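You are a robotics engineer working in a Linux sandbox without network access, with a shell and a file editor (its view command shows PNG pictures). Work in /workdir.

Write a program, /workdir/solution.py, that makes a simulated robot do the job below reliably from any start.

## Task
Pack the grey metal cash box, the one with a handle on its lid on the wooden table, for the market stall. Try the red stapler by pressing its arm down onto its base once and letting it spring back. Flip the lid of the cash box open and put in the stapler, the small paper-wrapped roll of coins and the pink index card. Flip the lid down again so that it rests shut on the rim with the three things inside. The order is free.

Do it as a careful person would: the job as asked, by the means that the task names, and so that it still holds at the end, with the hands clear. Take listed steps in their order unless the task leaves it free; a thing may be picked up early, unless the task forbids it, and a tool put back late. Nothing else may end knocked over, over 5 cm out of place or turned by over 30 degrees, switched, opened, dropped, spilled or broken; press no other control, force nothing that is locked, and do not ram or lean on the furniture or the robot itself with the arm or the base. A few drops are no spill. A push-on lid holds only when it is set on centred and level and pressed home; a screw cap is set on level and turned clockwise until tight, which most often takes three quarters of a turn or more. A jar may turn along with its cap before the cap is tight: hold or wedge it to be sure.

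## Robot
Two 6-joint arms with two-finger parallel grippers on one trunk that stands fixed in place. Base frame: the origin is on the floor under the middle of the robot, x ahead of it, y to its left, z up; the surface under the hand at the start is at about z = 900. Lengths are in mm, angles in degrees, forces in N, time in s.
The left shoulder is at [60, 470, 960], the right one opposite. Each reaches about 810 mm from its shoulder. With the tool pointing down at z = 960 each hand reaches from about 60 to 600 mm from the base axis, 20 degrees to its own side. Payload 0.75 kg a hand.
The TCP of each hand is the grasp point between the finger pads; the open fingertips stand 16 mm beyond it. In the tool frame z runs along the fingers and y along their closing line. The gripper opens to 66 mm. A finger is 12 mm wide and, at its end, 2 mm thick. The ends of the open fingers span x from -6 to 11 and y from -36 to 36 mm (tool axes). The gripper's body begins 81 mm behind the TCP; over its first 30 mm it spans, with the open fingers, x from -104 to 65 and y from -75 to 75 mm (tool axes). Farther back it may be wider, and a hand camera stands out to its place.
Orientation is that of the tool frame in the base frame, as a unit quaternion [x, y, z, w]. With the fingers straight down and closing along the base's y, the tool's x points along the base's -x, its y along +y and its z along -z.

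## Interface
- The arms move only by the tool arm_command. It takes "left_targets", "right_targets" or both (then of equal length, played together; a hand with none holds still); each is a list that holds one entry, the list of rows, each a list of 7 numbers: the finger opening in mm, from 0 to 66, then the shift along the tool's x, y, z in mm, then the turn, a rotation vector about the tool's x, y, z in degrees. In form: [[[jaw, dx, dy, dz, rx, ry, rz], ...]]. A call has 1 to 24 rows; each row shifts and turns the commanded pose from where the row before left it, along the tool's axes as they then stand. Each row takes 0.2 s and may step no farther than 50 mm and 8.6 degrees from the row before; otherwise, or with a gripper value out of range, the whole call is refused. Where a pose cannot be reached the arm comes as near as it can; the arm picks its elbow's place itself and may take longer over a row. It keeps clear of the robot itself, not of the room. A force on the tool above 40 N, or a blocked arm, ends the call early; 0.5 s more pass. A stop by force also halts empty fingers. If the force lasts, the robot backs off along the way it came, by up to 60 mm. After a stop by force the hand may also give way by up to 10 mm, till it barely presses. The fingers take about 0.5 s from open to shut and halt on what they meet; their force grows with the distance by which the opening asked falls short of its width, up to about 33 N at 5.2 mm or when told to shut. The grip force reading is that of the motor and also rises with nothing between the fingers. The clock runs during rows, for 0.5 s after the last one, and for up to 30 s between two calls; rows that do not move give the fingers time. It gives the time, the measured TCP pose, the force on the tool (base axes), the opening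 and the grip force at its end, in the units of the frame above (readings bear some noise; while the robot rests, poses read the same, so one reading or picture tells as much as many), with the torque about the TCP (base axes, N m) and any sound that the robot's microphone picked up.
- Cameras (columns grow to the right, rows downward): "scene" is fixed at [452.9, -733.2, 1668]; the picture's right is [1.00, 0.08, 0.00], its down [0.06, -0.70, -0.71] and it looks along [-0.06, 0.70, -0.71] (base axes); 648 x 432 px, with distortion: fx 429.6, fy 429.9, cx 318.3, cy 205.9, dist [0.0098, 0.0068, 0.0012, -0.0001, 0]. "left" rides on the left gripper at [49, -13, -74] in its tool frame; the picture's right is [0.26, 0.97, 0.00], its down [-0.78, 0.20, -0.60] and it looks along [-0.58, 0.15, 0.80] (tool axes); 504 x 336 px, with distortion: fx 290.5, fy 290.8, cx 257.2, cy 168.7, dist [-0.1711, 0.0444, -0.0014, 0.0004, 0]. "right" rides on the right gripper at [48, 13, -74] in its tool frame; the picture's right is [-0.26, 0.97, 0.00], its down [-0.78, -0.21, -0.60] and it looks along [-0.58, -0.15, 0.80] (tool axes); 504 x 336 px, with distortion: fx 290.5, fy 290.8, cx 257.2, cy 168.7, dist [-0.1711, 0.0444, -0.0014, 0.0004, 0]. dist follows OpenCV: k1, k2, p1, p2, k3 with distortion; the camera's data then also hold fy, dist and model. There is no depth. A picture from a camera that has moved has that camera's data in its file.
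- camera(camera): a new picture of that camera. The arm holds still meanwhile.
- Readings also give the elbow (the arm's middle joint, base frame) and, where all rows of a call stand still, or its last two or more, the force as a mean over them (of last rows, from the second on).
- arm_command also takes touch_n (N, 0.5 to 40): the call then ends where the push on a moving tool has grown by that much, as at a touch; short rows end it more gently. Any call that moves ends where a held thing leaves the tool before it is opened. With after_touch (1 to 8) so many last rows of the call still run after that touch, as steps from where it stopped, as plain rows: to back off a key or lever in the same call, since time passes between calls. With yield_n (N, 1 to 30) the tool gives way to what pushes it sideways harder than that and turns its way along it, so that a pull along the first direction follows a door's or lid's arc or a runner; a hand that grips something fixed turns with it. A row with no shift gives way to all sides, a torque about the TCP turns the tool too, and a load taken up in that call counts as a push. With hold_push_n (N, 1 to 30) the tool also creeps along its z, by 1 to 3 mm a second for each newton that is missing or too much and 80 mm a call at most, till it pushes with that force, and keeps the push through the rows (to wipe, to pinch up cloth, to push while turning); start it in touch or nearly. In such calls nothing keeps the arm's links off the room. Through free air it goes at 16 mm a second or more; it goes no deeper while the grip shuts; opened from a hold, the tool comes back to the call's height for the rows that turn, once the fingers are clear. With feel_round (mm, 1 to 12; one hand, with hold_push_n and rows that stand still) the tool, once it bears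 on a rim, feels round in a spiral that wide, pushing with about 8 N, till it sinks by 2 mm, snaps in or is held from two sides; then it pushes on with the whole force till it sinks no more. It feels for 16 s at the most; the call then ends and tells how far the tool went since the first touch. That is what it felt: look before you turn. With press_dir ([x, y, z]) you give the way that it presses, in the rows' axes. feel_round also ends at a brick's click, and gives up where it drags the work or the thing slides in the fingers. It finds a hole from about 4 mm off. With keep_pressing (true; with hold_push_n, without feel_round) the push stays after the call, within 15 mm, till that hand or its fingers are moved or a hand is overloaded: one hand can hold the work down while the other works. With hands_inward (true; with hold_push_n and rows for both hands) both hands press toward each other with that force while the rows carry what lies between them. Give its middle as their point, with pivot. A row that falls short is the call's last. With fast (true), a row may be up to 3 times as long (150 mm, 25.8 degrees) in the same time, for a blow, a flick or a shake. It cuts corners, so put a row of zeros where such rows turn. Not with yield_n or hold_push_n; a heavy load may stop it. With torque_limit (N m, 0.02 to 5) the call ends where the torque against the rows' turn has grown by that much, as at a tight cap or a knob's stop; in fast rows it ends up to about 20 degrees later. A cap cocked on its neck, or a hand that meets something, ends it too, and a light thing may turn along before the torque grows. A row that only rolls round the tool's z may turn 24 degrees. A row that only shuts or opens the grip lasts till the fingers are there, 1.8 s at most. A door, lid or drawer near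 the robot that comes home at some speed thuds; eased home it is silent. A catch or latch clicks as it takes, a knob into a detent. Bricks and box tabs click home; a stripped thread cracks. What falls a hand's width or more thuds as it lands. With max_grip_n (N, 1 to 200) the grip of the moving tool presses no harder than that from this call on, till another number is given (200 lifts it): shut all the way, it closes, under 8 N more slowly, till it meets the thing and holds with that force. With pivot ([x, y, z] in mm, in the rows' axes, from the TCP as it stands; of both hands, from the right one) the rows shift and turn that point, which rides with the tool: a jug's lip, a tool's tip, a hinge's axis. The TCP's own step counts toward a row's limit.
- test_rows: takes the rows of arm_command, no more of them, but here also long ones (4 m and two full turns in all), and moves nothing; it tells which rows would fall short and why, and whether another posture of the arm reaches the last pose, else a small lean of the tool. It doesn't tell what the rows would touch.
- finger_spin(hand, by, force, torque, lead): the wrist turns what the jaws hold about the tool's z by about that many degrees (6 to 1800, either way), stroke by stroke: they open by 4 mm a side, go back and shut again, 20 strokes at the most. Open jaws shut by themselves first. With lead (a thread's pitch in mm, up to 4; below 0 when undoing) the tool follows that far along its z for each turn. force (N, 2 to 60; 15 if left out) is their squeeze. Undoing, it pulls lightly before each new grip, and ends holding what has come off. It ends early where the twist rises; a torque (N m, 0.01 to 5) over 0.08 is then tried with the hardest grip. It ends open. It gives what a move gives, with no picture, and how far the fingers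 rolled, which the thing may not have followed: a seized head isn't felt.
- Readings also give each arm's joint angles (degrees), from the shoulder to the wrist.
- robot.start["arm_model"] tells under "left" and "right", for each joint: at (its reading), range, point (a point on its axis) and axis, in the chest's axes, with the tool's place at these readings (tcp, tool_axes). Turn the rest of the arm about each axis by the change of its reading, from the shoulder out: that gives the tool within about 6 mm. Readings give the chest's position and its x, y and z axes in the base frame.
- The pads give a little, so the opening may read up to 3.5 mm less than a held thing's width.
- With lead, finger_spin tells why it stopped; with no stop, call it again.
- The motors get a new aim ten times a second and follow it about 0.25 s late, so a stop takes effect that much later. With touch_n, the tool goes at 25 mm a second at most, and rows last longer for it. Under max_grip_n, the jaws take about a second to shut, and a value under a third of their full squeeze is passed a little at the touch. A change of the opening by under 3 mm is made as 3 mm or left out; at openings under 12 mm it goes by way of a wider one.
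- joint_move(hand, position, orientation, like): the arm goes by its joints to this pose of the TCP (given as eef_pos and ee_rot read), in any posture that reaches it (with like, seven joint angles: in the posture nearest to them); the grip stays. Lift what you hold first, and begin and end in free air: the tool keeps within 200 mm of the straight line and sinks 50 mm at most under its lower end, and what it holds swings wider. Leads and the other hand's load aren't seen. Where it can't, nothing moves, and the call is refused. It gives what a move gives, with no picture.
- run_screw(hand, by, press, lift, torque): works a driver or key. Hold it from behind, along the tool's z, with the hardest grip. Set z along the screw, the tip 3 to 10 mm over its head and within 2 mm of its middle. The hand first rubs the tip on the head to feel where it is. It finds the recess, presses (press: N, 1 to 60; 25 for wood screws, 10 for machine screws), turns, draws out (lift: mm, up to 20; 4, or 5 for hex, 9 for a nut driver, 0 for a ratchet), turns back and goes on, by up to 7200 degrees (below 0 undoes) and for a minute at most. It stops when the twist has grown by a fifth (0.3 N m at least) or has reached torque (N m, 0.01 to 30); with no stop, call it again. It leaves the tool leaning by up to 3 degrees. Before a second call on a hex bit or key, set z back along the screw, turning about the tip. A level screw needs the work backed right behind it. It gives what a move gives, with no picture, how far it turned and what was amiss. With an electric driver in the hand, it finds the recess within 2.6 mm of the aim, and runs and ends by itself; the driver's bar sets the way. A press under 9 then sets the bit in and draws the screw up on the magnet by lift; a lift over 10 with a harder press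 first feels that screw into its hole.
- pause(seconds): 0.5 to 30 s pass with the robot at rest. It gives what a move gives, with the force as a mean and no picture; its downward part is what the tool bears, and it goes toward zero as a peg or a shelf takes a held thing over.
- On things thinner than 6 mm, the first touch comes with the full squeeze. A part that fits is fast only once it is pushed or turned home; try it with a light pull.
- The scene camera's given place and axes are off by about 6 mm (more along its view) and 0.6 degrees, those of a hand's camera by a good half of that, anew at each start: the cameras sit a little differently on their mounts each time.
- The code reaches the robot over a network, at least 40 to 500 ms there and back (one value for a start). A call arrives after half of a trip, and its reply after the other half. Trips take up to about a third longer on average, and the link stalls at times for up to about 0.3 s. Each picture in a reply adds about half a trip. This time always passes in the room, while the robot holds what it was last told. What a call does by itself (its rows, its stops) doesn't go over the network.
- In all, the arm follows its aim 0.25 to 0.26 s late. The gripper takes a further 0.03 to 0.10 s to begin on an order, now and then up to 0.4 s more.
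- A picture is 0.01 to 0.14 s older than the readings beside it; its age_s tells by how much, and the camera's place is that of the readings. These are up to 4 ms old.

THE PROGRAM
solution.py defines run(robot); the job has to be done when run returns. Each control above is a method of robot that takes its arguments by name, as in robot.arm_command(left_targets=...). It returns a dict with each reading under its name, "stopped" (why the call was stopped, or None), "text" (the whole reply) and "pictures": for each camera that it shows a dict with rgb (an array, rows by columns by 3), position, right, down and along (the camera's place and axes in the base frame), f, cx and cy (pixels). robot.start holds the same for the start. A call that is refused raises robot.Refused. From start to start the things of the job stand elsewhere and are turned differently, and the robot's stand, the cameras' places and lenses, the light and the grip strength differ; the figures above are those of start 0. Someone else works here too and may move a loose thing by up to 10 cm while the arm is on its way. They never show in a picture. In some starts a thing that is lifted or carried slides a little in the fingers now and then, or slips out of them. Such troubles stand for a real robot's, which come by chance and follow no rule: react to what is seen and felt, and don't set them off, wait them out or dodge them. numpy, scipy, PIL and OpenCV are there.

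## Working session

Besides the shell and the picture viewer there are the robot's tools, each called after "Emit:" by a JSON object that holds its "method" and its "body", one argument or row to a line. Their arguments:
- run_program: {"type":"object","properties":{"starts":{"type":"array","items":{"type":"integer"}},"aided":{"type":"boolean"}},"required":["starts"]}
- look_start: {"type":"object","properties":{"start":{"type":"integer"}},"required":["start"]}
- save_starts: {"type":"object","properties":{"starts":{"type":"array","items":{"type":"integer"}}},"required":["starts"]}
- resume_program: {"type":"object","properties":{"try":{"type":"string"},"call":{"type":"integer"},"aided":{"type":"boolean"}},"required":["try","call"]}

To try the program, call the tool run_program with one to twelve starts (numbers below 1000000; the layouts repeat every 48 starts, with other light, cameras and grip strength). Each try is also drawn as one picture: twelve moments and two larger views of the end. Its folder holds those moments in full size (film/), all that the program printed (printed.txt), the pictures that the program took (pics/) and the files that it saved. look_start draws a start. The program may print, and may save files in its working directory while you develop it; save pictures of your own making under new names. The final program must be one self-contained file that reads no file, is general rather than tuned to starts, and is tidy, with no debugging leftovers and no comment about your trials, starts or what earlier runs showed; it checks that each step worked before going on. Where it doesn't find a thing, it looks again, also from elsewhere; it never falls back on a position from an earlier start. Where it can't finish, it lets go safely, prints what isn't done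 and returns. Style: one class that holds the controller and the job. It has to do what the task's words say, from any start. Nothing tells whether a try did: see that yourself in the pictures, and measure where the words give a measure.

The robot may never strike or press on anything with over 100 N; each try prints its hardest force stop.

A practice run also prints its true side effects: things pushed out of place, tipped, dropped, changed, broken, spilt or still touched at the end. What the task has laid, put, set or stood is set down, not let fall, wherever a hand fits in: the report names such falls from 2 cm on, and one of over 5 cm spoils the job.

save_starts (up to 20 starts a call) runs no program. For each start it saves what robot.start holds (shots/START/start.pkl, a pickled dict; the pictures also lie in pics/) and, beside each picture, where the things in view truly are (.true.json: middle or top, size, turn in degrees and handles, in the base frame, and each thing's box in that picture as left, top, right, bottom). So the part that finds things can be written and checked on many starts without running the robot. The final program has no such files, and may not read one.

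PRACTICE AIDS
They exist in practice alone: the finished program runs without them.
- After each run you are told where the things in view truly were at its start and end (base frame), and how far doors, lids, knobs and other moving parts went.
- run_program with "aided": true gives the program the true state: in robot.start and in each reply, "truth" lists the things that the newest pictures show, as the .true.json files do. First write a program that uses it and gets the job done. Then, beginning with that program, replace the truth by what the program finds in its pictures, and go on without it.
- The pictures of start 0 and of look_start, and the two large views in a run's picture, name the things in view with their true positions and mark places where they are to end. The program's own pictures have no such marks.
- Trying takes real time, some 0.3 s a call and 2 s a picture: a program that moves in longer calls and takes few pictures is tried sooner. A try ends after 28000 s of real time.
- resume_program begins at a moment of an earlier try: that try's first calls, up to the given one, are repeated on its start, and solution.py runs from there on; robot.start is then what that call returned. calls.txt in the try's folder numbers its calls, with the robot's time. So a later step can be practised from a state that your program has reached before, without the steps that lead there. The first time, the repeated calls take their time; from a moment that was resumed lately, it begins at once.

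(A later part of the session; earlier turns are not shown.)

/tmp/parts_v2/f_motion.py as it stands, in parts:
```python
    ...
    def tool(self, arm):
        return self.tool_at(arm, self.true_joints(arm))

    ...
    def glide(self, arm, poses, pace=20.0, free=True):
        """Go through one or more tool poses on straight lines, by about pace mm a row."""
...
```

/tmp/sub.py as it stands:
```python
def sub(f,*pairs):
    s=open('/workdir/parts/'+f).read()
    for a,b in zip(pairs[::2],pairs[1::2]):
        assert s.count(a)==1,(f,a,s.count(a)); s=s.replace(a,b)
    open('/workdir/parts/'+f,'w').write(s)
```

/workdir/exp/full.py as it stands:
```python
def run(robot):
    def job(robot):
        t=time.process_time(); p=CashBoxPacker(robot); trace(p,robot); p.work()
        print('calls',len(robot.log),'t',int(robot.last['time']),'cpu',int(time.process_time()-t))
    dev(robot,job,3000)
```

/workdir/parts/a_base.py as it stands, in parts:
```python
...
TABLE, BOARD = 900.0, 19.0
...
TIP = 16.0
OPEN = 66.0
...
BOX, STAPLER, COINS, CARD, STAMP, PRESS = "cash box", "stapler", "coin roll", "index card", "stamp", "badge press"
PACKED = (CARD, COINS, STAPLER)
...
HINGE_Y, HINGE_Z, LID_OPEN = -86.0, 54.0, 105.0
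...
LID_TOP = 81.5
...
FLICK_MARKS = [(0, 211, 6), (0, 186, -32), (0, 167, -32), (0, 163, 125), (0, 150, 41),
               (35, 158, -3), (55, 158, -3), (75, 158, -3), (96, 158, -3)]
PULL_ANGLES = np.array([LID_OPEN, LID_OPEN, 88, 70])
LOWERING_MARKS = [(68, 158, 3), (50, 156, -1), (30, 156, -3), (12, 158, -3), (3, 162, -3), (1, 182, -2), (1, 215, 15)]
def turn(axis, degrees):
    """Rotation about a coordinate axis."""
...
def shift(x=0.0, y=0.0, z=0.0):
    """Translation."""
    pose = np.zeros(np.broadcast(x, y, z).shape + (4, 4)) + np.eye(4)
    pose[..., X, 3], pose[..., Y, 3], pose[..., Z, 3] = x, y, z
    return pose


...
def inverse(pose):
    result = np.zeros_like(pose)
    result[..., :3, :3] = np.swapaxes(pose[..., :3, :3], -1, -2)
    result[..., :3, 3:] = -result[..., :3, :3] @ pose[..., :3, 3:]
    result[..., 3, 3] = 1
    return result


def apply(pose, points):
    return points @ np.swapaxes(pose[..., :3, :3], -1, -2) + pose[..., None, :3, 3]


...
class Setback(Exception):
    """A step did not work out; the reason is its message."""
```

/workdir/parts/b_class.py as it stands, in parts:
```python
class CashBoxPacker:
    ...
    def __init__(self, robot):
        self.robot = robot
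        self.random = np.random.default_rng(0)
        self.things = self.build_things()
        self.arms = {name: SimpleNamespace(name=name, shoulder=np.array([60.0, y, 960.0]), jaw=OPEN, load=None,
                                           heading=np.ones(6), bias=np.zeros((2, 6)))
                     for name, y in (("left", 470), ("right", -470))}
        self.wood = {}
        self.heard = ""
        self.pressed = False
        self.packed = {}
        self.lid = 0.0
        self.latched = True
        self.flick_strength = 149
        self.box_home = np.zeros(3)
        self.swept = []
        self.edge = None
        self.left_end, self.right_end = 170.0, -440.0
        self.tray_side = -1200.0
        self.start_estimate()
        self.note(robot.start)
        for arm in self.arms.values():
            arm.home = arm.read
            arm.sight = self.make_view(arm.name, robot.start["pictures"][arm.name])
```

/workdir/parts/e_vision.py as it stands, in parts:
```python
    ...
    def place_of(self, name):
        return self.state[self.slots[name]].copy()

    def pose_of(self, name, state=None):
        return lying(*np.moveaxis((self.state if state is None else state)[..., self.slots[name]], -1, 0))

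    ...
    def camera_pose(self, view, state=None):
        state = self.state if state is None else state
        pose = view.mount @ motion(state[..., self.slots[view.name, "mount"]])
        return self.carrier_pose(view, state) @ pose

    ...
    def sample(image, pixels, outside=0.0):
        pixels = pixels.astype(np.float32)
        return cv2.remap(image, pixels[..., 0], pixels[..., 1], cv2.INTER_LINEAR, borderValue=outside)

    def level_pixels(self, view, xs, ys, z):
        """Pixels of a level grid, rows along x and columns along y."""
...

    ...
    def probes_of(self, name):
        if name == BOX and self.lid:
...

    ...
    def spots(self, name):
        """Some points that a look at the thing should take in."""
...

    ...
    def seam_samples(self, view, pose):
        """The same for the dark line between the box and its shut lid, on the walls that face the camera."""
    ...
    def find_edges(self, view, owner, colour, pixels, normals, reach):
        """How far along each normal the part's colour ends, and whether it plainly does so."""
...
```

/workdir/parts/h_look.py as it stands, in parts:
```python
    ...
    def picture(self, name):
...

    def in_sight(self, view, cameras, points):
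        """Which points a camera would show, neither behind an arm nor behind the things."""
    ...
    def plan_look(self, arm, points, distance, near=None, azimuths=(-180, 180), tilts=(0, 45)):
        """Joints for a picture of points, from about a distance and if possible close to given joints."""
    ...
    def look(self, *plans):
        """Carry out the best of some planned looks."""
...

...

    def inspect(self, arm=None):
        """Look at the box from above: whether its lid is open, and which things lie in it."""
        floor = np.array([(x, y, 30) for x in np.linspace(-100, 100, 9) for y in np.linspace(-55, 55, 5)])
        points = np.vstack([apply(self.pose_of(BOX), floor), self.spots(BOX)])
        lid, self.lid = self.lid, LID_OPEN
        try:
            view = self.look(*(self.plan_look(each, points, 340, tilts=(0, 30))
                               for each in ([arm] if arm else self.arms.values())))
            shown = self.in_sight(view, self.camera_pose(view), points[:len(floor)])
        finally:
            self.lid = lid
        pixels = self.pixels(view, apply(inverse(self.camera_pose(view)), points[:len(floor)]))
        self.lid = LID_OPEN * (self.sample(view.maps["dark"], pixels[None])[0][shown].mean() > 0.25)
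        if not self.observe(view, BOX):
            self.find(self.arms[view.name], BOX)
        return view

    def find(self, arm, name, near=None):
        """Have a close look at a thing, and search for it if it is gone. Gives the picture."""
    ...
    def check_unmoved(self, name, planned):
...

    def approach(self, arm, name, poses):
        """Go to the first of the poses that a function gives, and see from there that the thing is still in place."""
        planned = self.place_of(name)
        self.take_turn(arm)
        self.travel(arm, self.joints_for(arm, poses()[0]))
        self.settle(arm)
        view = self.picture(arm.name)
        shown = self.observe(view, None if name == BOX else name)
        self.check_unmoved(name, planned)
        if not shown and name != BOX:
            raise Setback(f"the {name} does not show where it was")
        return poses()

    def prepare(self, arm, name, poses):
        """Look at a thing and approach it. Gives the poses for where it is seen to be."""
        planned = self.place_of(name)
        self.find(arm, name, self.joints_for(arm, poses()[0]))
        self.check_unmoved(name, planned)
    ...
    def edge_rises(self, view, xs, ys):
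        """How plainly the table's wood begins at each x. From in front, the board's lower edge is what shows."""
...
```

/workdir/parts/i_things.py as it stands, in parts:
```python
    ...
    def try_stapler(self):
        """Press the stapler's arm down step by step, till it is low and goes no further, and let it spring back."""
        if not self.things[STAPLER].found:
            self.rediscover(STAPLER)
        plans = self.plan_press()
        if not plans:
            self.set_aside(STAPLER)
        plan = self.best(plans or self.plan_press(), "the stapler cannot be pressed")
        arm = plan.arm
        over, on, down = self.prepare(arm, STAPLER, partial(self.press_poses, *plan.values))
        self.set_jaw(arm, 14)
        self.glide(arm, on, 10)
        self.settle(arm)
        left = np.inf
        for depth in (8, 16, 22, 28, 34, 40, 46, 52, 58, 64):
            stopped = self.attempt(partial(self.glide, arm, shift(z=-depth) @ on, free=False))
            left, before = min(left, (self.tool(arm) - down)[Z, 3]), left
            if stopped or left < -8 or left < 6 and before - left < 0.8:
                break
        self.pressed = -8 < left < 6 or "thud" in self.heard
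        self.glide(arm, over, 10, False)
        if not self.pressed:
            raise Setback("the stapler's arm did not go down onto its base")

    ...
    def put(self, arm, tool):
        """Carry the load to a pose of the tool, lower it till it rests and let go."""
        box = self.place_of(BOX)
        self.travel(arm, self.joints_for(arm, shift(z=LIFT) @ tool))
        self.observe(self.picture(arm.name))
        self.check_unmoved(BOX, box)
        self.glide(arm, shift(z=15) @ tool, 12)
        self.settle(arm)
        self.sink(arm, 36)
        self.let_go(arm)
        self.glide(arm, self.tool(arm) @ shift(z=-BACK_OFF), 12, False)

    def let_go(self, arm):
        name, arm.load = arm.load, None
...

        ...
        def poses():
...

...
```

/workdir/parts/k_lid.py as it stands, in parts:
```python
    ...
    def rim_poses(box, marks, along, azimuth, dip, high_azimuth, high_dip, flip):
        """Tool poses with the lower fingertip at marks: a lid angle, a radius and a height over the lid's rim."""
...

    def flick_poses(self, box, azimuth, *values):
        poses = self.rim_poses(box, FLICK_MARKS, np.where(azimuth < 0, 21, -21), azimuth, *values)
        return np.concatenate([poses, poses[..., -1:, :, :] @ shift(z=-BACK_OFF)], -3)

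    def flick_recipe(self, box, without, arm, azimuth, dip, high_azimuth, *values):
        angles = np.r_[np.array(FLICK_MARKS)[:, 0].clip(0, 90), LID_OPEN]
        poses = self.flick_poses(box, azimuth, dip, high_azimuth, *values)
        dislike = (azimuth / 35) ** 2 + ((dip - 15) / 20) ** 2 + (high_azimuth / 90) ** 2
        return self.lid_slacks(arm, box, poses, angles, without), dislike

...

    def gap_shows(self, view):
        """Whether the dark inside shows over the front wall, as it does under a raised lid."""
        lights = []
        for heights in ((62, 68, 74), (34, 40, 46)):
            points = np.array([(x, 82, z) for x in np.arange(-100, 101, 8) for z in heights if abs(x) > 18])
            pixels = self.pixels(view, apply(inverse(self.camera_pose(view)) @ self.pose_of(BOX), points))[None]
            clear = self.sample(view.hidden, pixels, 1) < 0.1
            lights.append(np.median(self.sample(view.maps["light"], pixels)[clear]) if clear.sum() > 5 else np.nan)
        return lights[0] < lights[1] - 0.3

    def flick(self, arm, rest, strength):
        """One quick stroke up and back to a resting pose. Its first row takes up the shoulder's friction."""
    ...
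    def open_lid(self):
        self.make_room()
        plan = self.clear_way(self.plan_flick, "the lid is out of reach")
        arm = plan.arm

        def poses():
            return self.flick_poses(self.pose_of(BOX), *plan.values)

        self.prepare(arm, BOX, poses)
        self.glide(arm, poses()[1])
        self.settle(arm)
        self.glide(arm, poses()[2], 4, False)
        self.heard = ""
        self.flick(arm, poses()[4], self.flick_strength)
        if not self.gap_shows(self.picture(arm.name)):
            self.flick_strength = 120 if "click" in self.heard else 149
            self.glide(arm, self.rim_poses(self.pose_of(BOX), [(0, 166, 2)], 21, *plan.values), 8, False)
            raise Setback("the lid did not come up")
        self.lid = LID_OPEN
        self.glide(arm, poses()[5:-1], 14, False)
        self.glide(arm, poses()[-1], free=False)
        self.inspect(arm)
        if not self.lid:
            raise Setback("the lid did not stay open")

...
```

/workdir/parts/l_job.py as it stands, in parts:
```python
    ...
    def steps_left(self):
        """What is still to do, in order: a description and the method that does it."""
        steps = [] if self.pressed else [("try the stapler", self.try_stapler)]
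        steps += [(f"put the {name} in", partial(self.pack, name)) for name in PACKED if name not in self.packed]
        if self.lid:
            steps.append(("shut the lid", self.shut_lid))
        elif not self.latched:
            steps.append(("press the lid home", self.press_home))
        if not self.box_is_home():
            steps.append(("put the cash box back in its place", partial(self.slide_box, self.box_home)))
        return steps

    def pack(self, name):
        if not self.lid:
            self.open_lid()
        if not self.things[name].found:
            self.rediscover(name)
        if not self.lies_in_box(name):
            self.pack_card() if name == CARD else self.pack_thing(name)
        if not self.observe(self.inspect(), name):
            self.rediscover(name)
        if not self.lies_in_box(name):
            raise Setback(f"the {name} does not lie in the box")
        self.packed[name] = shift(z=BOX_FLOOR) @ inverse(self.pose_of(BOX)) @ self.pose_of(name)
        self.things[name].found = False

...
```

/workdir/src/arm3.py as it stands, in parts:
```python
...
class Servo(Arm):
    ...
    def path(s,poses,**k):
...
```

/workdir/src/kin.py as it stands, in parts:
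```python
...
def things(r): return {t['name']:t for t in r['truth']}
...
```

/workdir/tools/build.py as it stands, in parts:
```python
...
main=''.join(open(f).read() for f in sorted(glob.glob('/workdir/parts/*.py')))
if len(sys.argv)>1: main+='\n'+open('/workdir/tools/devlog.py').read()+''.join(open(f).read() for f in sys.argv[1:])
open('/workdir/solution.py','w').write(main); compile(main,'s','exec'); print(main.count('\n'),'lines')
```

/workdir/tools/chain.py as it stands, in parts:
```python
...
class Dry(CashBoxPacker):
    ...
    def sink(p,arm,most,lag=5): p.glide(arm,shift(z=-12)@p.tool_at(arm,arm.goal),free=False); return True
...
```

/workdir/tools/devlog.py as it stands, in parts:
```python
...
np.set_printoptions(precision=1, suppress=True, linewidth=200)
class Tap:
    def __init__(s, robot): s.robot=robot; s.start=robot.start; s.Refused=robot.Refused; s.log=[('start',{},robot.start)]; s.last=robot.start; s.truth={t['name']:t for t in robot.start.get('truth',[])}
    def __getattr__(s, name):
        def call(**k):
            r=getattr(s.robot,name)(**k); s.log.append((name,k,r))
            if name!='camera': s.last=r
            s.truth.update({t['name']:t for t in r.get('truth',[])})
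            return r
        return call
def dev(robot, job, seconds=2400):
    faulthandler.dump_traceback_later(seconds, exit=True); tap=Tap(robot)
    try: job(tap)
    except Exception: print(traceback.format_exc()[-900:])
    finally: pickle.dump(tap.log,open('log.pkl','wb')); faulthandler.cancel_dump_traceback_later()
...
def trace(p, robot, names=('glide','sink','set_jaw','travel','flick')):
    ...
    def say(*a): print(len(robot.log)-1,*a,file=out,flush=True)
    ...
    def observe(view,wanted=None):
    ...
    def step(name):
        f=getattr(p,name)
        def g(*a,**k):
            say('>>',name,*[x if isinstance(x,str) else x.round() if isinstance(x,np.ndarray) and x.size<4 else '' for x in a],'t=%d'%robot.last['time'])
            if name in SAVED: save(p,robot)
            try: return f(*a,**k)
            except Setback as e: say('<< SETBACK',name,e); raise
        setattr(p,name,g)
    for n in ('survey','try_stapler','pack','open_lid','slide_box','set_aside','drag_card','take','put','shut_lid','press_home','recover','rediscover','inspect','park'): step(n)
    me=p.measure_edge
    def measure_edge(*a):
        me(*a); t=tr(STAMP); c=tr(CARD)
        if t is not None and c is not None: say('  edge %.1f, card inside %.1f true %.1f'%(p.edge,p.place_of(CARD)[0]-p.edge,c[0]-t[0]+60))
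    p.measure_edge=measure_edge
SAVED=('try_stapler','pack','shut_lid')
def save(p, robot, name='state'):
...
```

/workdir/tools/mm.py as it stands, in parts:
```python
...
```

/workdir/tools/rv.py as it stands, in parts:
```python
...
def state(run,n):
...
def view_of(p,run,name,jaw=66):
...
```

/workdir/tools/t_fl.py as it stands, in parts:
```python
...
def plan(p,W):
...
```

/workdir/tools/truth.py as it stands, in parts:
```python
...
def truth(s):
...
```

View /workdir/view/v.png

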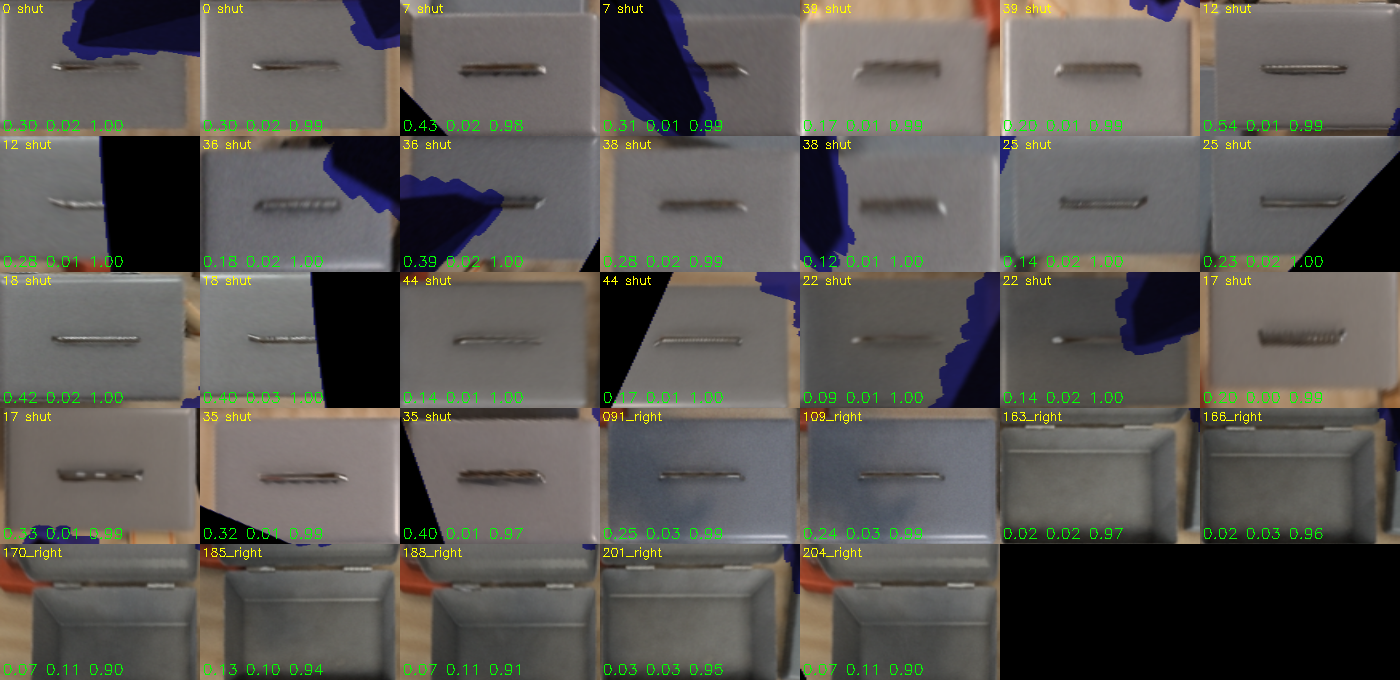

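```bash
cd /workdir; cat tools/sub.py; cat > /tmp/e1.py <<'EOF'
import sys; sys.path[:0]=['/workdir/tools']
from sub import sub
sub('h_look.py',
'''    def inspect(self, arm=None):
        """Look at the box from above: whether its lid is open, and which things lie in it."""
        floor = np.array([(x, y, 30) for x in np.linspace(-100, 100, 9) for y in np.linspace(-55, 55, 5)])
        points = np.vstack([apply(self.pose_of(BOX), floor), self.spots(BOX)])
        lid, self.lid = self.lid, LID_OPEN
        try:
            view = self.look(*(self.plan_look(each, points, 340, tilts=(0, 30))
                               for each in ([arm] if arm else self.arms.values())))
            shown = self.in_sight(view, self.camera_pose(view), points[:len(floor)])
        finally:
            self.lid = lid
        pixels = self.pixels(view, apply(inverse(self.camera_pose(view)), points[:len(floor)]))
        self.lid = LID_OPEN * (self.sample(view.maps["dark"], pixels[None])[0][shown].mean() > 0.25)
        if not self.observe(view, BOX):
            self.find(self.arms[view.name], BOX)
        return view
''','''    def survey_of(self, view, points, colour):
        """A colour map's values at rows of points; not a number where they are hidden."""
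        pixels = self.pixels(view, apply(inverse(self.camera_pose(view)), points))
        return np.ma.array(self.sample(view.maps[colour], pixels), mask=self.sample(view.hidden, pixels, 1) > 0.1)

    def lid_shows_shut(self, view):
        """A shut lid is plain grey, and its handle is the one line on it."""
        xs, ys = np.arange(-104.0, 105, 2), np.arange(-68.0, 69)
        points = apply(self.pose_of(BOX), np.stack(np.broadcast_arrays(xs, ys[:, None], LID_TOP + 3.5), -1))
        light = self.survey_of(view, points, "light")
        lines = abs(light[6:-6] - (light[:-12] + light[12:]) / 2)
        handle, rest = lines[abs(ys[6:-6]) < 11][:, abs(xs) < 38].max(0), lines[:, abs(xs) > 60].max(0)
        if min(handle.count(), rest.count()) < 8:
            raise Setback("the top of the cash box is hidden")
        return np.ma.median(handle) > 1.5 * np.ma.median(rest) and self.survey_of(view, points, "cool").mean() > 0.92

    def inspect(self, arm=None):
        """Look at the box from above, and see whether its lid is open. Gives the picture."""
        inside = [(x, y, z) for x in np.linspace(-100, 100, 7) for y, z in ((-50, 25), (0, 25), (50, 25), (0, 85))]
        points = np.vstack([apply(self.pose_of(BOX), np.array(inside)), self.spots(BOX)])
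        lid, self.lid = self.lid, LID_OPEN
        try:
            view = self.look(*(self.plan_look(each, points, 340, tilts=(0, 30))
                               for each in ([arm] if arm else self.arms.values())))
        finally:
            self.lid = lid
        if not self.observe(view, BOX):
            view = self.find(self.arms[view.name], BOX)
        self.lid = 0.0 if self.lid_shows_shut(view) else LID_OPEN
        return view
''',
'''        shown = self.observe(view, None if name == BOX else name)
        self.check_unmoved(name, planned)
        if not shown and name != BOX:
            raise Setback(f"the {name} does not show where it was")
        return poses()
''','''        shown = self.observe(view, None if name == BOX else name)
        self.check_unmoved(name, planned)
        if not shown and name != BOX:
            probes = self.probes_of(name)
            points = apply(self.pose_of(name), probes[None, probes[:, 3] > 0, :3])
            colour = self.survey_of(view, points, self.things[name].colour)
            if colour.count() > 2 and colour.mean() < 0.3:
                raise Setback(f"the {name} does not show where it was")
        return poses()
''')
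sub('h_look.py','survey_of','values_at') if 0 else None
s=open('/workdir/parts/h_look.py').read().replace('survey_of','values_at').replace("A colour map's values at rows of points; not a number where they are hidden.","A colour map's values at rows of points, masked where they are hidden."); open('/workdir/parts/h_look.py','w').write(s)
sub('k_lid.py',
'''    def gap_shows(self, view):
        """Whether the dark inside shows over the front wall, as it does under a raised lid."""
        lights = []
        for heights in ((62, 68, 74), (34, 40, 46)):
            points = np.array([(x, 82, z) for x in np.arange(-100, 101, 8) for z in heights if abs(x) > 18])
            pixels = self.pixels(view, apply(inverse(self.camera_pose(view)) @ self.pose_of(BOX), points))[None]
            clear = self.sample(view.hidden, pixels, 1) < 0.1
            lights.append(np.median(self.sample(view.maps["light"], pixels)[clear]) if clear.sum() > 5 else np.nan)
        return lights[0] < lights[1] - 0.3
''','''    def gap_darkness(self, arm):
        """How dark it is just under the lower fingertip: very much so where that carries the raised lid."""
        ends = apply(self.tool(arm), np.array([(2.8, side * OPEN / 2, TIP) for side in (1, -1)]))
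        frame = shift(*ends[ends[:, Z].argmin()]) @ turn(Z, self.place_of(BOX)[2])
        heights = np.arange(-60.0, 26, 5)
        points = apply(frame, np.stack(np.broadcast_arrays(np.arange(-70.0, 71, 4), 12, heights[:, None]), -1))
        light = np.ma.median(self.values_at(self.picture(arm.name), points, "light"), 1).filled(-0.3)
        band = ((light[1:] + light[:-1]) / 2)[abs(heights[1:] + 7.5) < 13].min()
        return (np.median(light[heights < -35]) + light[heights >= 0].max()) / 4 - band

    def seam_shows(self, view):
        """Whether the line under the shut lid runs where it should, as far as a picture takes it in."""
        _, colour, _, pixels, normals = self.seam_samples(view, inverse(self.camera_pose(view)) @ self.pose_of(BOX))
        return len(pixels) < 4 or self.find_edges(view, BOX, colour, pixels, normals, np.full(len(pixels), 14.0))[1].mean() > 0.3
''',
'''        self.heard = ""
        self.flick(arm, poses()[4], self.flick_strength)
        if not self.gap_shows(self.picture(arm.name)):
            self.flick_strength = 120 if "click" in self.heard else 149
            self.glide(arm, self.rim_poses(self.pose_of(BOX), [(0, 166, 2)], 21, *plan.values), 8, False)
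            raise Setback("the lid did not come up")
''','''        if not self.seam_shows(self.picture(arm.name)):
            raise Setback("the lid's lip is not where it was")
        self.heard = ""
        self.flick(arm, poses()[4], self.flick_strength)
        darkness = self.gap_darkness(arm)
        if darkness < self.dark_enough:
            self.flick_strength, self.heard = 120 if "click" in self.heard else 149, ""
            self.glide(arm, poses()[2] @ shift(z=-2), 8, False)
            if "click" in self.heard:
                self.dark_enough = darkness - 0.12
            raise Setback("the lid did not come up")
''')
sub('b_class.py','''        self.flick_strength = 149
''','''        self.flick_strength, self.dark_enough = 149, 0.72
''')
sub('i_things.py','''        left = np.inf
        for depth''','''        left, self.heard = np.inf, ""
        for depth''',
'''        self.sink(arm, 36)
        self.let_go(arm)
''','''        self.sink(arm, 36)
        if (self.tool(arm) - tool)[Z, 3] > 12:
            raise Setback(f"the {arm.load} has met something on its way down")
        self.let_go(arm)
''')
sub('l_job.py','''        steps += [(f"put the {name} in", partial(self.pack, name)) for name in PACKED if name not in self.packed]
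''','''        if not self.lid and len(self.packed) < len(PACKED):
            steps.append(("open the lid", self.open_lid))
        steps += [(f"put the {name} in", partial(self.pack, name)) for name in PACKED if name not in self.packed]
''','''            self.open_lid()
        if not self.things''','''            raise Setback("the lid is shut")
        if not self.things''')
EOF
python3 /tmp/e1.py; python3 - <<'EOF'
s=open('/workdir/tools/devlog.py').read()
s=s.replace("'t=%d'%robot.last['time'])","'t=%d cpu=%d real=%d'%(robot.last['time'],time.process_time(),time.time()-T0))")
s=s.replace("class Tap:","T0=time.time(); LIMIT=3\nclass Enough(Exception): pass\nclass Tap:")
s=s.replace("            if name in SAVED: save(p,robot)\n","            if name in SAVED: save(p,robot)\n            if name=='recover':\n                depth.append(1)\n                if len(depth)>LIMIT+1: raise Enough()\n")
s=s.replace("    except Exception: print(","    except Enough: print('enough setbacks')\n    except Exception: print(")
s=s.replace("SAVED=('try_stapler','pack','shut_lid')","SAVED=('try_stapler','open_lid','pack','shut_lid','slide_box')")
s=s.replace("    me=p.measure_edge\n","""    def tell(name):
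        f=getattr(p,name)
        def g(*a):
            r=f(*a); say('  ',name,r,'true lid',robot.truth.get('cash box lid',{}).get('now')); return r
        setattr(p,name,g)
    for n in ('gap_darkness','seam_shows','lid_shows_shut'): tell(n)
    me=p.measure_edge
""")
open('/workdir/tools/devlog.py','w').write(s)
EOF
sed -i 's/dev(robot,job,3000)/dev(robot,job,1500)/' exp/full.py; python3 tools/build.py exp/full.py
```

```text
def sub(f,*pairs):
    s=open('/workdir/parts/'+f).read()
    for a,b in zip(pairs[::2],pairs[1::2]):
        assert s.count(a)==1,(f,a,s.count(a)); s=s.replace(a,b)
    open('/workdir/parts/'+f,'w').write(s)
1949 lines
```

```bash
cd /workdir; python3 - <<'EOF'
import sys; sys.path[:0]=['/workdir/tools']
from sub import sub
sub('k_lid.py','''            self.glide(arm, poses()[2] @ shift(z=-2), 8, False)
''','''            self.glide(arm, poses(GIVING_UP_MARKS), 8, False)
''','''        def poses():
            return self.flick_poses(self.pose_of(BOX), *plan.values)
''','''        def poses(marks=FLICK_MARKS):
            return self.flick_poses(self.pose_of(BOX), marks, *plan.values)
''','''    def flick_poses(self, box, azimuth, *values):
        poses = self.rim_poses(box, FLICK_MARKS, np''','''    def flick_poses(self, box, marks, azimuth, *values):
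        poses = self.rim_poses(box, marks, np''','''self.flick_poses(box, azimuth, dip,''','''self.flick_poses(box, FLICK_MARKS, azimuth, dip,''',
'''poses(GIVING_UP_MARKS), 8''','''poses(GIVING_UP_MARKS)[:-1], 8''')
sub('a_base.py','''PULL_ANGLES =''','''GIVING_UP_MARKS = [(0, 168, 24), (0, 186, 0)]
PULL_ANGLES =''')
EOF
python3 tools/build.py exp/full.py
```

```text
1950 lines
```

Emit:
{"method": "run_program", "body": {
  "starts": [11,43],
  "aided": true
}}

```text
start 11: the program ran to its end; ended at 267 s after 142 calls; force stops 0; side effects: none; picture: runs/037_start11/film.png
truly, at the start (base frame, mm): stapler arm middle [395.0, -25.0, 941.0], turned to -0.0 degrees (shut 0.0, open 9.0); cash box lid middle [545.0, -167.0, 976.0], turned to -0.0 degrees (shut 0.0, open 105.0); stapler middle [395.0, -26.0, 916.0], turned 96.0 degrees; cash box middle [547.0, -167.0, 926.0], turned -86.0 degrees; coin roll middle [354.0, -207.0, 912.0], turned -99.0 degrees; index card middle [409.0, 217.0, 901.0], turned 117.0 degrees; rubber stamp middle [400.0, -430.0, 939.0], turned 90.0 degrees; postal scale tare button middle [384.0, -715.0, 919.0], slid to -0.0 (shut 0.0, open 2.0); postal scale middle [470.0, -660.0, 909.0], turned -90.0 degrees; microwave door middle [56.0, -758.0, 1001.0], turned to 0.0 degrees (shut 0.0, open 100.0)
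truly, at the end (base frame, mm): stapler arm middle [395.0, -23.0, 941.0], turned to -0.0 degrees (shut 0.0, open 9.0); cash box lid middle [689.0, -160.0, 1034.0], turned to 105.0 degrees (shut 0.0, open 105.0); stapler middle [396.0, -25.0, 916.0], turned 96.0 degrees; cash box middle [559.0, -163.0, 927.0], turned -89.0 degrees; coin roll middle [354.0, -207.0, 912.0], turned -99.0 degrees; index card middle [379.0, 174.0, 901.0], turned 117.0 degrees; rubber stamp middle [400.0, -430.0, 939.0], turned 90.0 degrees; postal scale tare button middle [384.0, -715.0, 919.0], slid to -0.0 (shut 0.0, open 2.0); postal scale middle [470.0, -660.0, 909.0], turned -90.0 degrees; microwave door middle [56.0, -758.0, 1001.0], turned to 0.0 degrees (shut 0.0, open 100.0); binding punch middle [725.0, 150.0, 942.0], turned -90.0 degrees
truly, parts that move: stapler arm turns from 0 (shut) to 9 (open) degrees: -0 at the start, -0 to 9 on the way, -0 at the end; cash box lid turns from 0 (shut) to 105 (open) degrees: -0 at the start, -0 to 105 on the way, 105 at the end; postal scale tare button slides from 0 (shut) to 2 (open) mm: -0 at the start, -0 to -0 on the way, -0 at the end; microwave door turns from 0 (shut) to 100 (open) degrees: 0 at the start, 0 to 0 on the way, 0 at the end; badge press ram slides from 0 (shut) to 75 (open) mm: -0 at the start, -0 to -0 on the way, -0 at the end; badge press hand lever turns from 0 (shut) to 85 (open) degrees: -0 at the start, -0 to -0 on the way, -0 at the end; binding punch punch lever turns from 0 (shut) to 70 (open) degrees: -0 at the start, -0 to -0 on the way, -0 at the end; safe one key slides from 0 (shut) to 2 (open) mm: -0 at the start, -0 to -0 on the way, -0 at the end
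Could not yet put the index card in: the table's edge does not show.
Could not yet put the index card in: the table's edge does not show.
Could not yet put the index card in: the table's edge does not show.
Could not yet put the index card in: the table's edge does not show.
enough setbacks

start 43: the program ran to its end; ended at 330 s after 166 calls; force stops 0; side effects: none; picture: runs/037_start43/film.png
truly, at the start (base frame, mm): stapler arm middle [358.0, 65.0, 941.0], turned to -0.0 degrees (shut 0.0, open 9.0); cash box lid middle [525.0, -130.0, 976.0], turned to -0.0 degrees (shut 0.0, open 105.0); stapler middle [358.0, 64.0, 916.0], turned 100.0 degrees; cash box middle [527.0, -130.0, 926.0], turned -94.0 degrees; coin roll middle [328.0, -144.0, 912.0], turned -51.0 degrees; index card middle [355.0, 237.0, 901.0], turned -39.0 degrees; rubber stamp middle [350.0, -377.0, 939.0], turned 90.0 degrees; postal scale middle [420.0, -710.0, 909.0], turned -90.0 degrees; postal scale tare button middle [334.0, -765.0, 919.0], slid to -0.0 (shut 0.0, open 2.0)
truly, at the end (base frame, mm): stapler arm middle [358.0, 65.0, 941.0], turned to -0.0 degrees (shut 0.0, open 9.0); cash box lid middle [669.0, -143.0, 1034.0], turned to 105.0 degrees (shut 0.0, open 105.0); stapler middle [358.0, 64.0, 916.0], turned 101.0 degrees; cash box middle [539.0, -128.0, 927.0], turned -97.0 degrees; coin roll middle [328.0, -144.0, 912.0], turned -51.0 degrees; index card middle [308.0, 221.0, 901.0], turned -39.0 degrees; rubber stamp middle [350.0, -377.0, 939.0], turned 90.0 degrees; postal scale middle [420.0, -710.0, 909.0], turned -90.0 degrees; postal scale tare button middle [334.0, -765.0, 919.0], slid to -0.0 (shut 0.0, open 2.0); binding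 punch middle [675.0, 203.0, 942.0], turned -90.0 degrees; badge press ram middle [705.0, -307.0, 1046.0], slid to -0.0 (shut 0.0, open 75.0)
truly, parts that move: stapler arm turns from 0 (shut) to 9 (open) degrees: -0 at the start, -0 to 9 on the way, -0 at the end; cash box lid turns from 0 (shut) to 105 (open) degrees: -0 at the start, -0 to 105 on the way, 105 at the end; postal scale tare button slides from 0 (shut) to 2 (open) mm: -0 at the start, -0 to -0 on the way, -0 at the end; badge press ram slides from 0 (shut) to 75 (open) mm: -0 at the start, -0 to -0 on the way, -0 at the end; badge press hand lever turns from 0 (shut) to 85 (open) degrees: -0 at the start, -0 to -0 on the way, -0 at the end; safe three key slides from 0 (shut) to 2 (open) mm: -0 at the start, -0 to -0 on the way, -0 at the end; safe two key slides from 0 (shut) to 2 (open) mm: -0 at the start, -0 to -0 on the way, -0 at the end; binding punch punch lever turns from 0 (shut) to 70 (open) degrees: -0 at the start, -0 to -0 on the way, -0 at the end
Could not yet put the index card in: the table's edge does not show.
Could not yet put the index card in: the table's edge does not show.
Could not yet put the index card in: the table's edge does not show.
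Could not yet put the index card in: the table's edge does not show.
enough setbacks
```

```bash
cd /workdir; grep -v set_jaw runs/037_start11/trace.txt | sed -n '11,90p' | cut -c1-170
```

```text
17   see r stapler True  cash[-5.8  0.9  0.4] stap[-5.   1.4 -0.2] lid 0.0
18 travel r [ 395  -80 1006] e [1 1 1] F [-15 -18  -8] el64 w 66.1   
20   see r stapler True  cash[-5.7  1.2  0.2] stap[-4.2  1.7 -0.1] lid 0.0
22 glide r [395 -83 974] e [ 0 -2 -3] F [3 4 7] el70 w 14.0   
26 glide r [395 -82 973] e [ 0 -1  4] F [ 3  4 11] el71 w 14.0   
27 glide r [396 -83 969] e [ 1 -2  8] F [ 3  2 15] el71 w 14.3  arm2.1  
28 glide r [396 -84 965] e [ 1 -3  9] F [ 3  2 19] el72 w 14.7  arm4.2  
29 glide r [397 -85 961] e [ 1 -4 11] F [ 4  1 22] el73 w 14.7  arm6.1  
30 glide r [397 -85 958] e [ 2 -4 14] F [ 4  0 25] el74 w 15.0  arm7.8  
31 glide r [397 -85 955] e [ 2 -5 18] F [ 2 -3 29] el74 w 15.0  arm9.0 thud 
32 glide r [398 -85 955] e [ 2 -4 24] F [ 2 -3 33] el75 w 15.4   
33 glide r [ 395  -81 1014] e [-1  0  8] F [-6 -6 -9] el65 w 14.0  stap[396,-25,916,96,0] arm-0.0  
33 >> open_lid t=57 cpu=8 real=133
35 travel r [ 379 -112 1130] e [-2  1  1] F [ 9 16  9] el88 w 66.1   
36   see r cash box True  cash[-6.8  0.9 -0.1] lid 0.0
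38 travel r [ 411 -151  995] e [-1  0 -1] F [1 2 5] el107 w 66.1   
40   see r None False  cash[-6.3  1.2 -0. ] lid 0.0
41 glide r [ 436 -147  959] e [-1  2  0] F [ -8 -12   2] el106 w 66.1   
43 glide r [ 455 -146  957] e [-1  1 -1] F [-10 -13   2] el103 w 66.1   
44    seam_shows True true lid -0.0
45 flick r [ 469 -135 1032] e [0 0 0] F [-4  3  6] el95 w 66.1  cash[556,-165,927,-88,0] lid14.2  
46    gap_darkness 1.3017098 true lid 14.1
47 glide r [ 630 -134 1145] e [-1  2 -1] F [-17 -14  -3] el69 w 66.1  cash[559,-163,927,-89,0] lid103.5  
48 glide r [ 576 -142 1152] e [-1 -3  1] F [16 14  1] el82 w 66.1  lid105.0  
48 >> inspect  t=92 cpu=17 real=207
49 travel r [ 457 -261 1245] e [-2 -1  2] F [ 3  2 -6] el80 w 66.1   
50   see r cash box True  cash[-7.   4.6  0.6] lid 105.0
50    lid_shows_shut False true lid 105.0
50 >> pack index card t=96 cpu=18 real=215
50 >> drag_card   t=96 cpu=20 real=218
52 travel r [ 299 -469 1158] e [-1  1  1] F [12  2 10] el91 w 66.1   
53 travel l [374 222 990] e [ 1  0 -1] F [-13  10  -4] el84 w 66.1   
54   see l index card True  cash[-7.5  6.   0.7] inde[-5.8  2.5  0. ] lid 105.0
55 travel l [417 218 964] e [ 0  0 -2] F [-5  2  2] el85 w 66.1   
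59   see l index card True  cash[-7.4  5.9  0.7] inde[-5.   2.3  0. ] lid 105.0
61 glide l [418 218 929] e [0 0 0] F [ 2 -2  7] el89 w 0.0   
68 sink l [420 218 917] e [1 0 9] F [ 6 -3 24] el91 w 0.0   
69 glide l [388 179 918] e [ 3  2 10] F [11 -6  3] el92 w 0.0  inde[381,181,901,117,0]  
70 glide l [387 179 969] e [0 0 1] F [ 0 -1 -9] el86 w 0.0  inde[380,181,901,117,0]  
72 travel l [340 189 991] e [0 1 1] F [ 14 -11   2] el87 w 66.1   
73   see l index card True  cash[-7.4  5.9  0.7] inde[-5.6  2.9  0.4] lid 105.0
73 << SETBACK drag_card the table's edge does not show
73 << SETBACK pack the table's edge does not show
73 >> recover t=136 cpu=22 real=315
74 glide l [ 344  187 1033] e [ 0 -1  2] F [ 0  1 -8] el79 w 66.1   
74 >> inspect t=138 cpu=22 real=319
75 travel l [ 300  470 1158] e [-1  0  0] F [12  0  8] el90 w 66.1   
76 travel r [ 451 -240 1235] e [ 1 -2  0] F [-16  -5 -12] el71 w 66.1   
77   see r cash box True  cash[-5.9  2.6  0.2] lid 105.0
77    lid_shows_shut False true lid 105.0
77 >> pack index card t=146 cpu=25 real=340
77 >> drag_card   t=146 cpu=28 real=343
78 travel r [ 299 -472 1157] e [-1 -2  0] F [12  0 10] el91 w 66.1   
79 travel l [346 194 990] e [ 0 -1  0] F [-12  11  -4] el86 w 66.1   
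80   see l index card True  cash[-5.8  2.6  0.2] inde[-5.8  2.8  0.4] lid 105.0
81 travel l [389 181 966] e [ 1 -1  0] F [-11   9  -2] el85 w 66.1   
82   see l index card True  cash[-5.8  2.5  0.2] inde[-5.4  2.4  0.2] lid 105.0
84 glide l [390 182 928] e [ 1  1 -1] F [ 2 -3  6] el89 w 0.0   
89  glide l [389 182 917] e [1 1 3] F [-1 -1 12] el91 w 0.0  inde[380,180,901,117,0]  
90 sink l [389 182 917] e [1 0 6] F [ 5 -4 19] el91 w 0.0   
91 glide l [387 180 917] e [2 2 6] F [ 15 -10   4] el92 w 0.0  inde[378,178,901,117,0]  
92 glide l [387 180 968] e [0 0 1] F [ 0  0 -9] el86 w 0.0  inde[377,178,901,117,0]  
94 travel l [341 192 990] e [0 0 0] F [ 12 -11   0] el87 w 66.1   
95   see l index card True  cash[-5.7  2.5  0.2] inde[-5.6  2.8 -0.1] lid 105.0
95 << SETBACK drag_card the table's edge does not show
95 << SETBACK pack the table's edge does not show
95 >> recover t=178 cpu=30 real=429
96 glide l [ 345  189 1030] e [ 0 -1  0] F [-13  11  -7] el79 w 66.1   
96 >> inspect t=180 cpu=30 real=434
97 travel l [ 300  470 1158] e [0 0 1] F [11 -1 10] el90 w 66.1   
98 travel r [ 449 -245 1236] e [0 0 0] F [-17  -5 -13] el69 w 66.1   
99   see r cash box True  cash[-4.9  2.4  0.3] lid 105.0
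99    lid_shows_shut False true lid 105.0
99 >> pack index card t=188 cpu=32 real=459
99 >> drag_card   t=188 cpu=35 real=462
100 travel r [ 299 -471 1158] e [-1  0  1] F [13  1  9] el91 w 66.1   
101 travel l [325 181 983] e [ 1 -1  1] F [-10  13  -3] el87 w 66.1   
102   see l index card True  cash[-4.9  2.4  0.3] inde[-5.7  3.3 -0.1] lid 105.0
103 travel l [387 181 966] e [1 0 0] F [-7  6  0] el85 w 66.1   
104   see l index card True  cash[-4.9  2.4  0.3] inde[-4.7  3.2 -0.1] lid 105.0
```

```bash
cd /workdir; grep -E "gap_dark|seam_sh|lid_shows|>>|SETB" runs/037_start43/trace.txt | cut -c1-120 | head -40; ls runs/037_start11/pics/*.png | xargs -n1 basename | tr '\n' ' '
```

```text
2 >> survey t=2 cpu=0 real=4
18 >> try_stapler t=35 cpu=8 real=81
36 >> open_lid t=68 cpu=10 real=151
47    seam_shows True true lid -0.0
49    gap_darkness 1.0725812 true lid 15.7
51 >> inspect  t=111 cpu=21 real=242
53    lid_shows_shut False true lid 105.0
53 >> pack index card t=115 cpu=22 real=254
53 >> drag_card   t=115 cpu=25 real=257
75 << SETBACK drag_card the table's edge does not show
75 << SETBACK pack the table's edge does not show
75 >> recover t=159 cpu=27 real=374
76 >> inspect t=161 cpu=27 real=379
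79    lid_shows_shut False true lid 105.0
79 >> pack index card t=171 cpu=29 real=408
79 >> drag_card   t=171 cpu=32 real=411
101 << SETBACK drag_card the table's edge does not show
101 << SETBACK pack the table's edge does not show
101 >> recover t=209 cpu=34 real=519
102 >> inspect t=212 cpu=34 real=524
105    lid_shows_shut False true lid 105.0
105 >> pack index card t=220 cpu=36 real=544
105 >> drag_card   t=220 cpu=39 real=547
123 << SETBACK drag_card the table's edge does not show
123 << SETBACK pack the table's edge does not show
123 >> recover t=254 cpu=41 real=635
124 >> inspect t=256 cpu=41 real=639
127    lid_shows_shut False true lid 105.0
127 >> pack index card t=265 cpu=43 real=662
127 >> drag_card   t=265 cpu=46 real=665
146 >> drag_card   t=300 cpu=48 real=758
166 << SETBACK drag_card the table's edge does not show
166 << SETBACK pack the table's edge does not show
166 >> recover t=329 cpu=49 real=833
000_left.png 000_right.png 000_scene.png 003_scene.png 005_left.png 008_left.png 014_right.png 016_right.png 019_right.png 022_right.png 025_right.png 046_right.png 051_right.png 056_right.png 058_right.png 064_right.png 069_left.png 075_left.png 092_left.png 097_right.png 101_left.png 103_left.png 118_left.png 123_right.png 127_left.png 129_left.png 146_left.png 151_right.png 154_left.png 157_left.png 172_left.png 
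```

```bash
cd /workdir; python3 tools/mm.py 2 0.9 runs/037_start11/pics/092_left.png runs/037_start11/pics/069_left.png $(ls runs/037_start43/pics/*left.png | sed -n '8p;$p')
```

```text
(no output)
```

View /workdir/view/v.png

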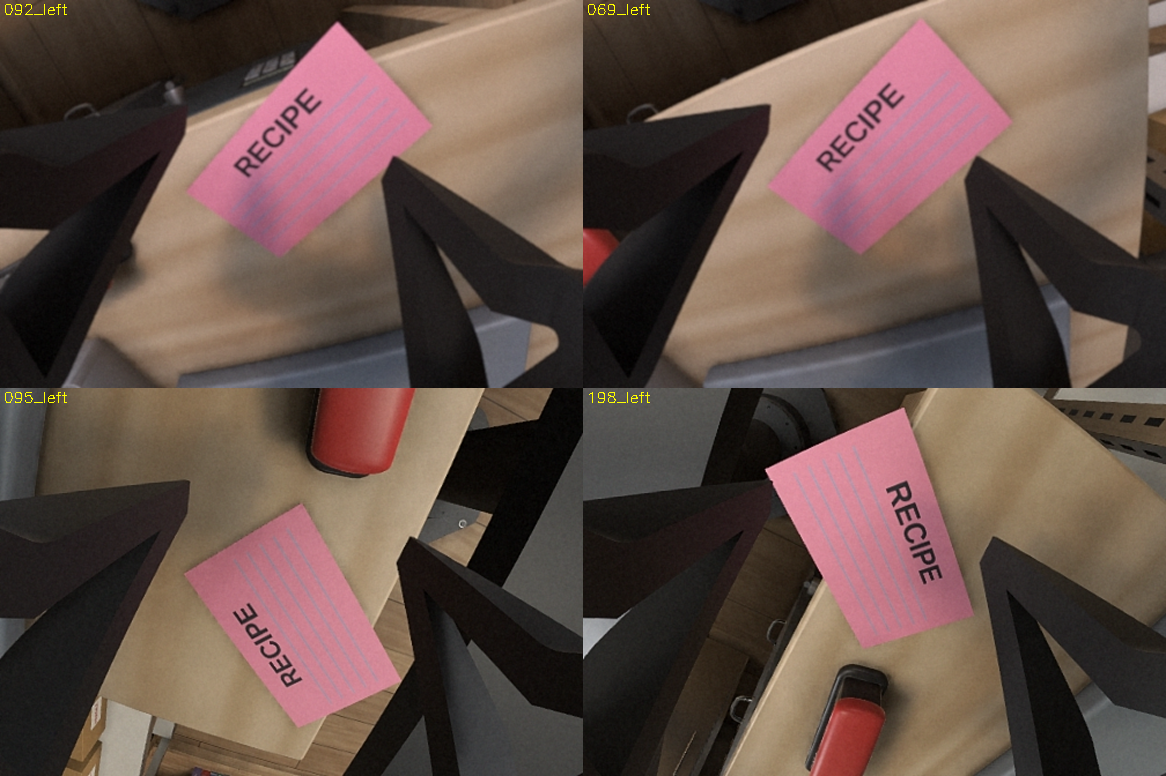

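```bash
cd /workdir; ls runs/037_start11/state* runs/037_start43/state*; cat > /tmp/t4.py <<'EOF'
import sys; sys.path[:0]=['/workdir/tools']
from rv import *
ims=[]
for run,n,names,edge in (('037_start11',77,['092_left','069_left','118_left'],340),('037_start43',79,['095_left','198_left'],290)):
    p,T=state(run,n)
    for name in names:
        v=view_of(p,run,name); p.observe(v,CARD); c=p.place_of(CARD)
        xs=np.round(p.edge)+np.arange(-30,31.); ys=c[1]+np.arange(-200,140,1.)
        px=p.level_pixels(v,xs,ys,TABLE); im=p.sample(v.rgb,px)[...,::-1].copy(); hid=p.sample(v.hidden,px,1); im[hid>.1]*=[1,.3,.3]
        im=cv2.resize(im.clip(0,255).astype(np.uint8),None,fx=3,fy=3); im[91,::9]=(0,255,0); ims.append(im)
        print(name,p.edge,c,p.camera_pose(v)[:3,3]); print(np.round(p.edge_rises(v,np.round(p.edge)+np.arange(-14,15.),c[1]+np.arange(-260,110,2.))*10).astype(int))
cv2.imwrite('view/v.png',np.vstack(ims))
EOF
python3 /tmp/t4.py
```

```text
runs/037_start11/state_123.pkl
runs/037_start11/state_15.pkl
runs/037_start11/state_33.pkl
runs/037_start11/state_50.pkl
runs/037_start11/state_77.pkl
runs/037_start11/state_99.pkl
runs/037_start43/state_105.pkl
runs/037_start43/state_127.pkl
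runs/037_start43/state_18.pkl
runs/037_start43/state_36.pkl
runs/037_start43/state_53.pkl
runs/037_start43/state_79.pkl
092_left 332.9411113693564 [374.5 184.  117.4] [ 300.8  206.7 1074.3]
[0 0 0 0 0 0 0 0 0 0 0 0 0 0 0 0 0 0 0 0 0 0 0 0 0 0 0 0 0]
069_left 332.9411113693564 [403.7 219.4 116.9] [ 335.1  236.9 1078.5]
[0 0 0 0 0 0 0 0 0 0 0 0 0 0 0 0 0 0 0 0 0 0 0 0 0 0 0 0 0]
118_left 332.9411113693564 [371.5 180.9 116.8] [ 303.6  211.3 1074. ]
[0 0 0 0 0 0 0 0 0 0 0 0 0 0 0 0 0 0 0 0 1 0 0 0 0 0 0 0 0]
095_left 284.54545228221986 [326.9 223.7 140.8] [ 360.1  136.7 1074.7]
[0 0 0 0 0 0 0 0 0 0 0 0 0 0 0 0 4 4 4 2 0 0 0 0 0 0 0 0 0]
198_left 284.54545228221986 [303.9 217.7 140.9] [ 272.1  288.  1071.8]
[0 0 0 0 0 0 0 0 0 0 0 0 0 0 0 6 4 2 0 0 0 0 0 0 0 0 0 0 0]
```

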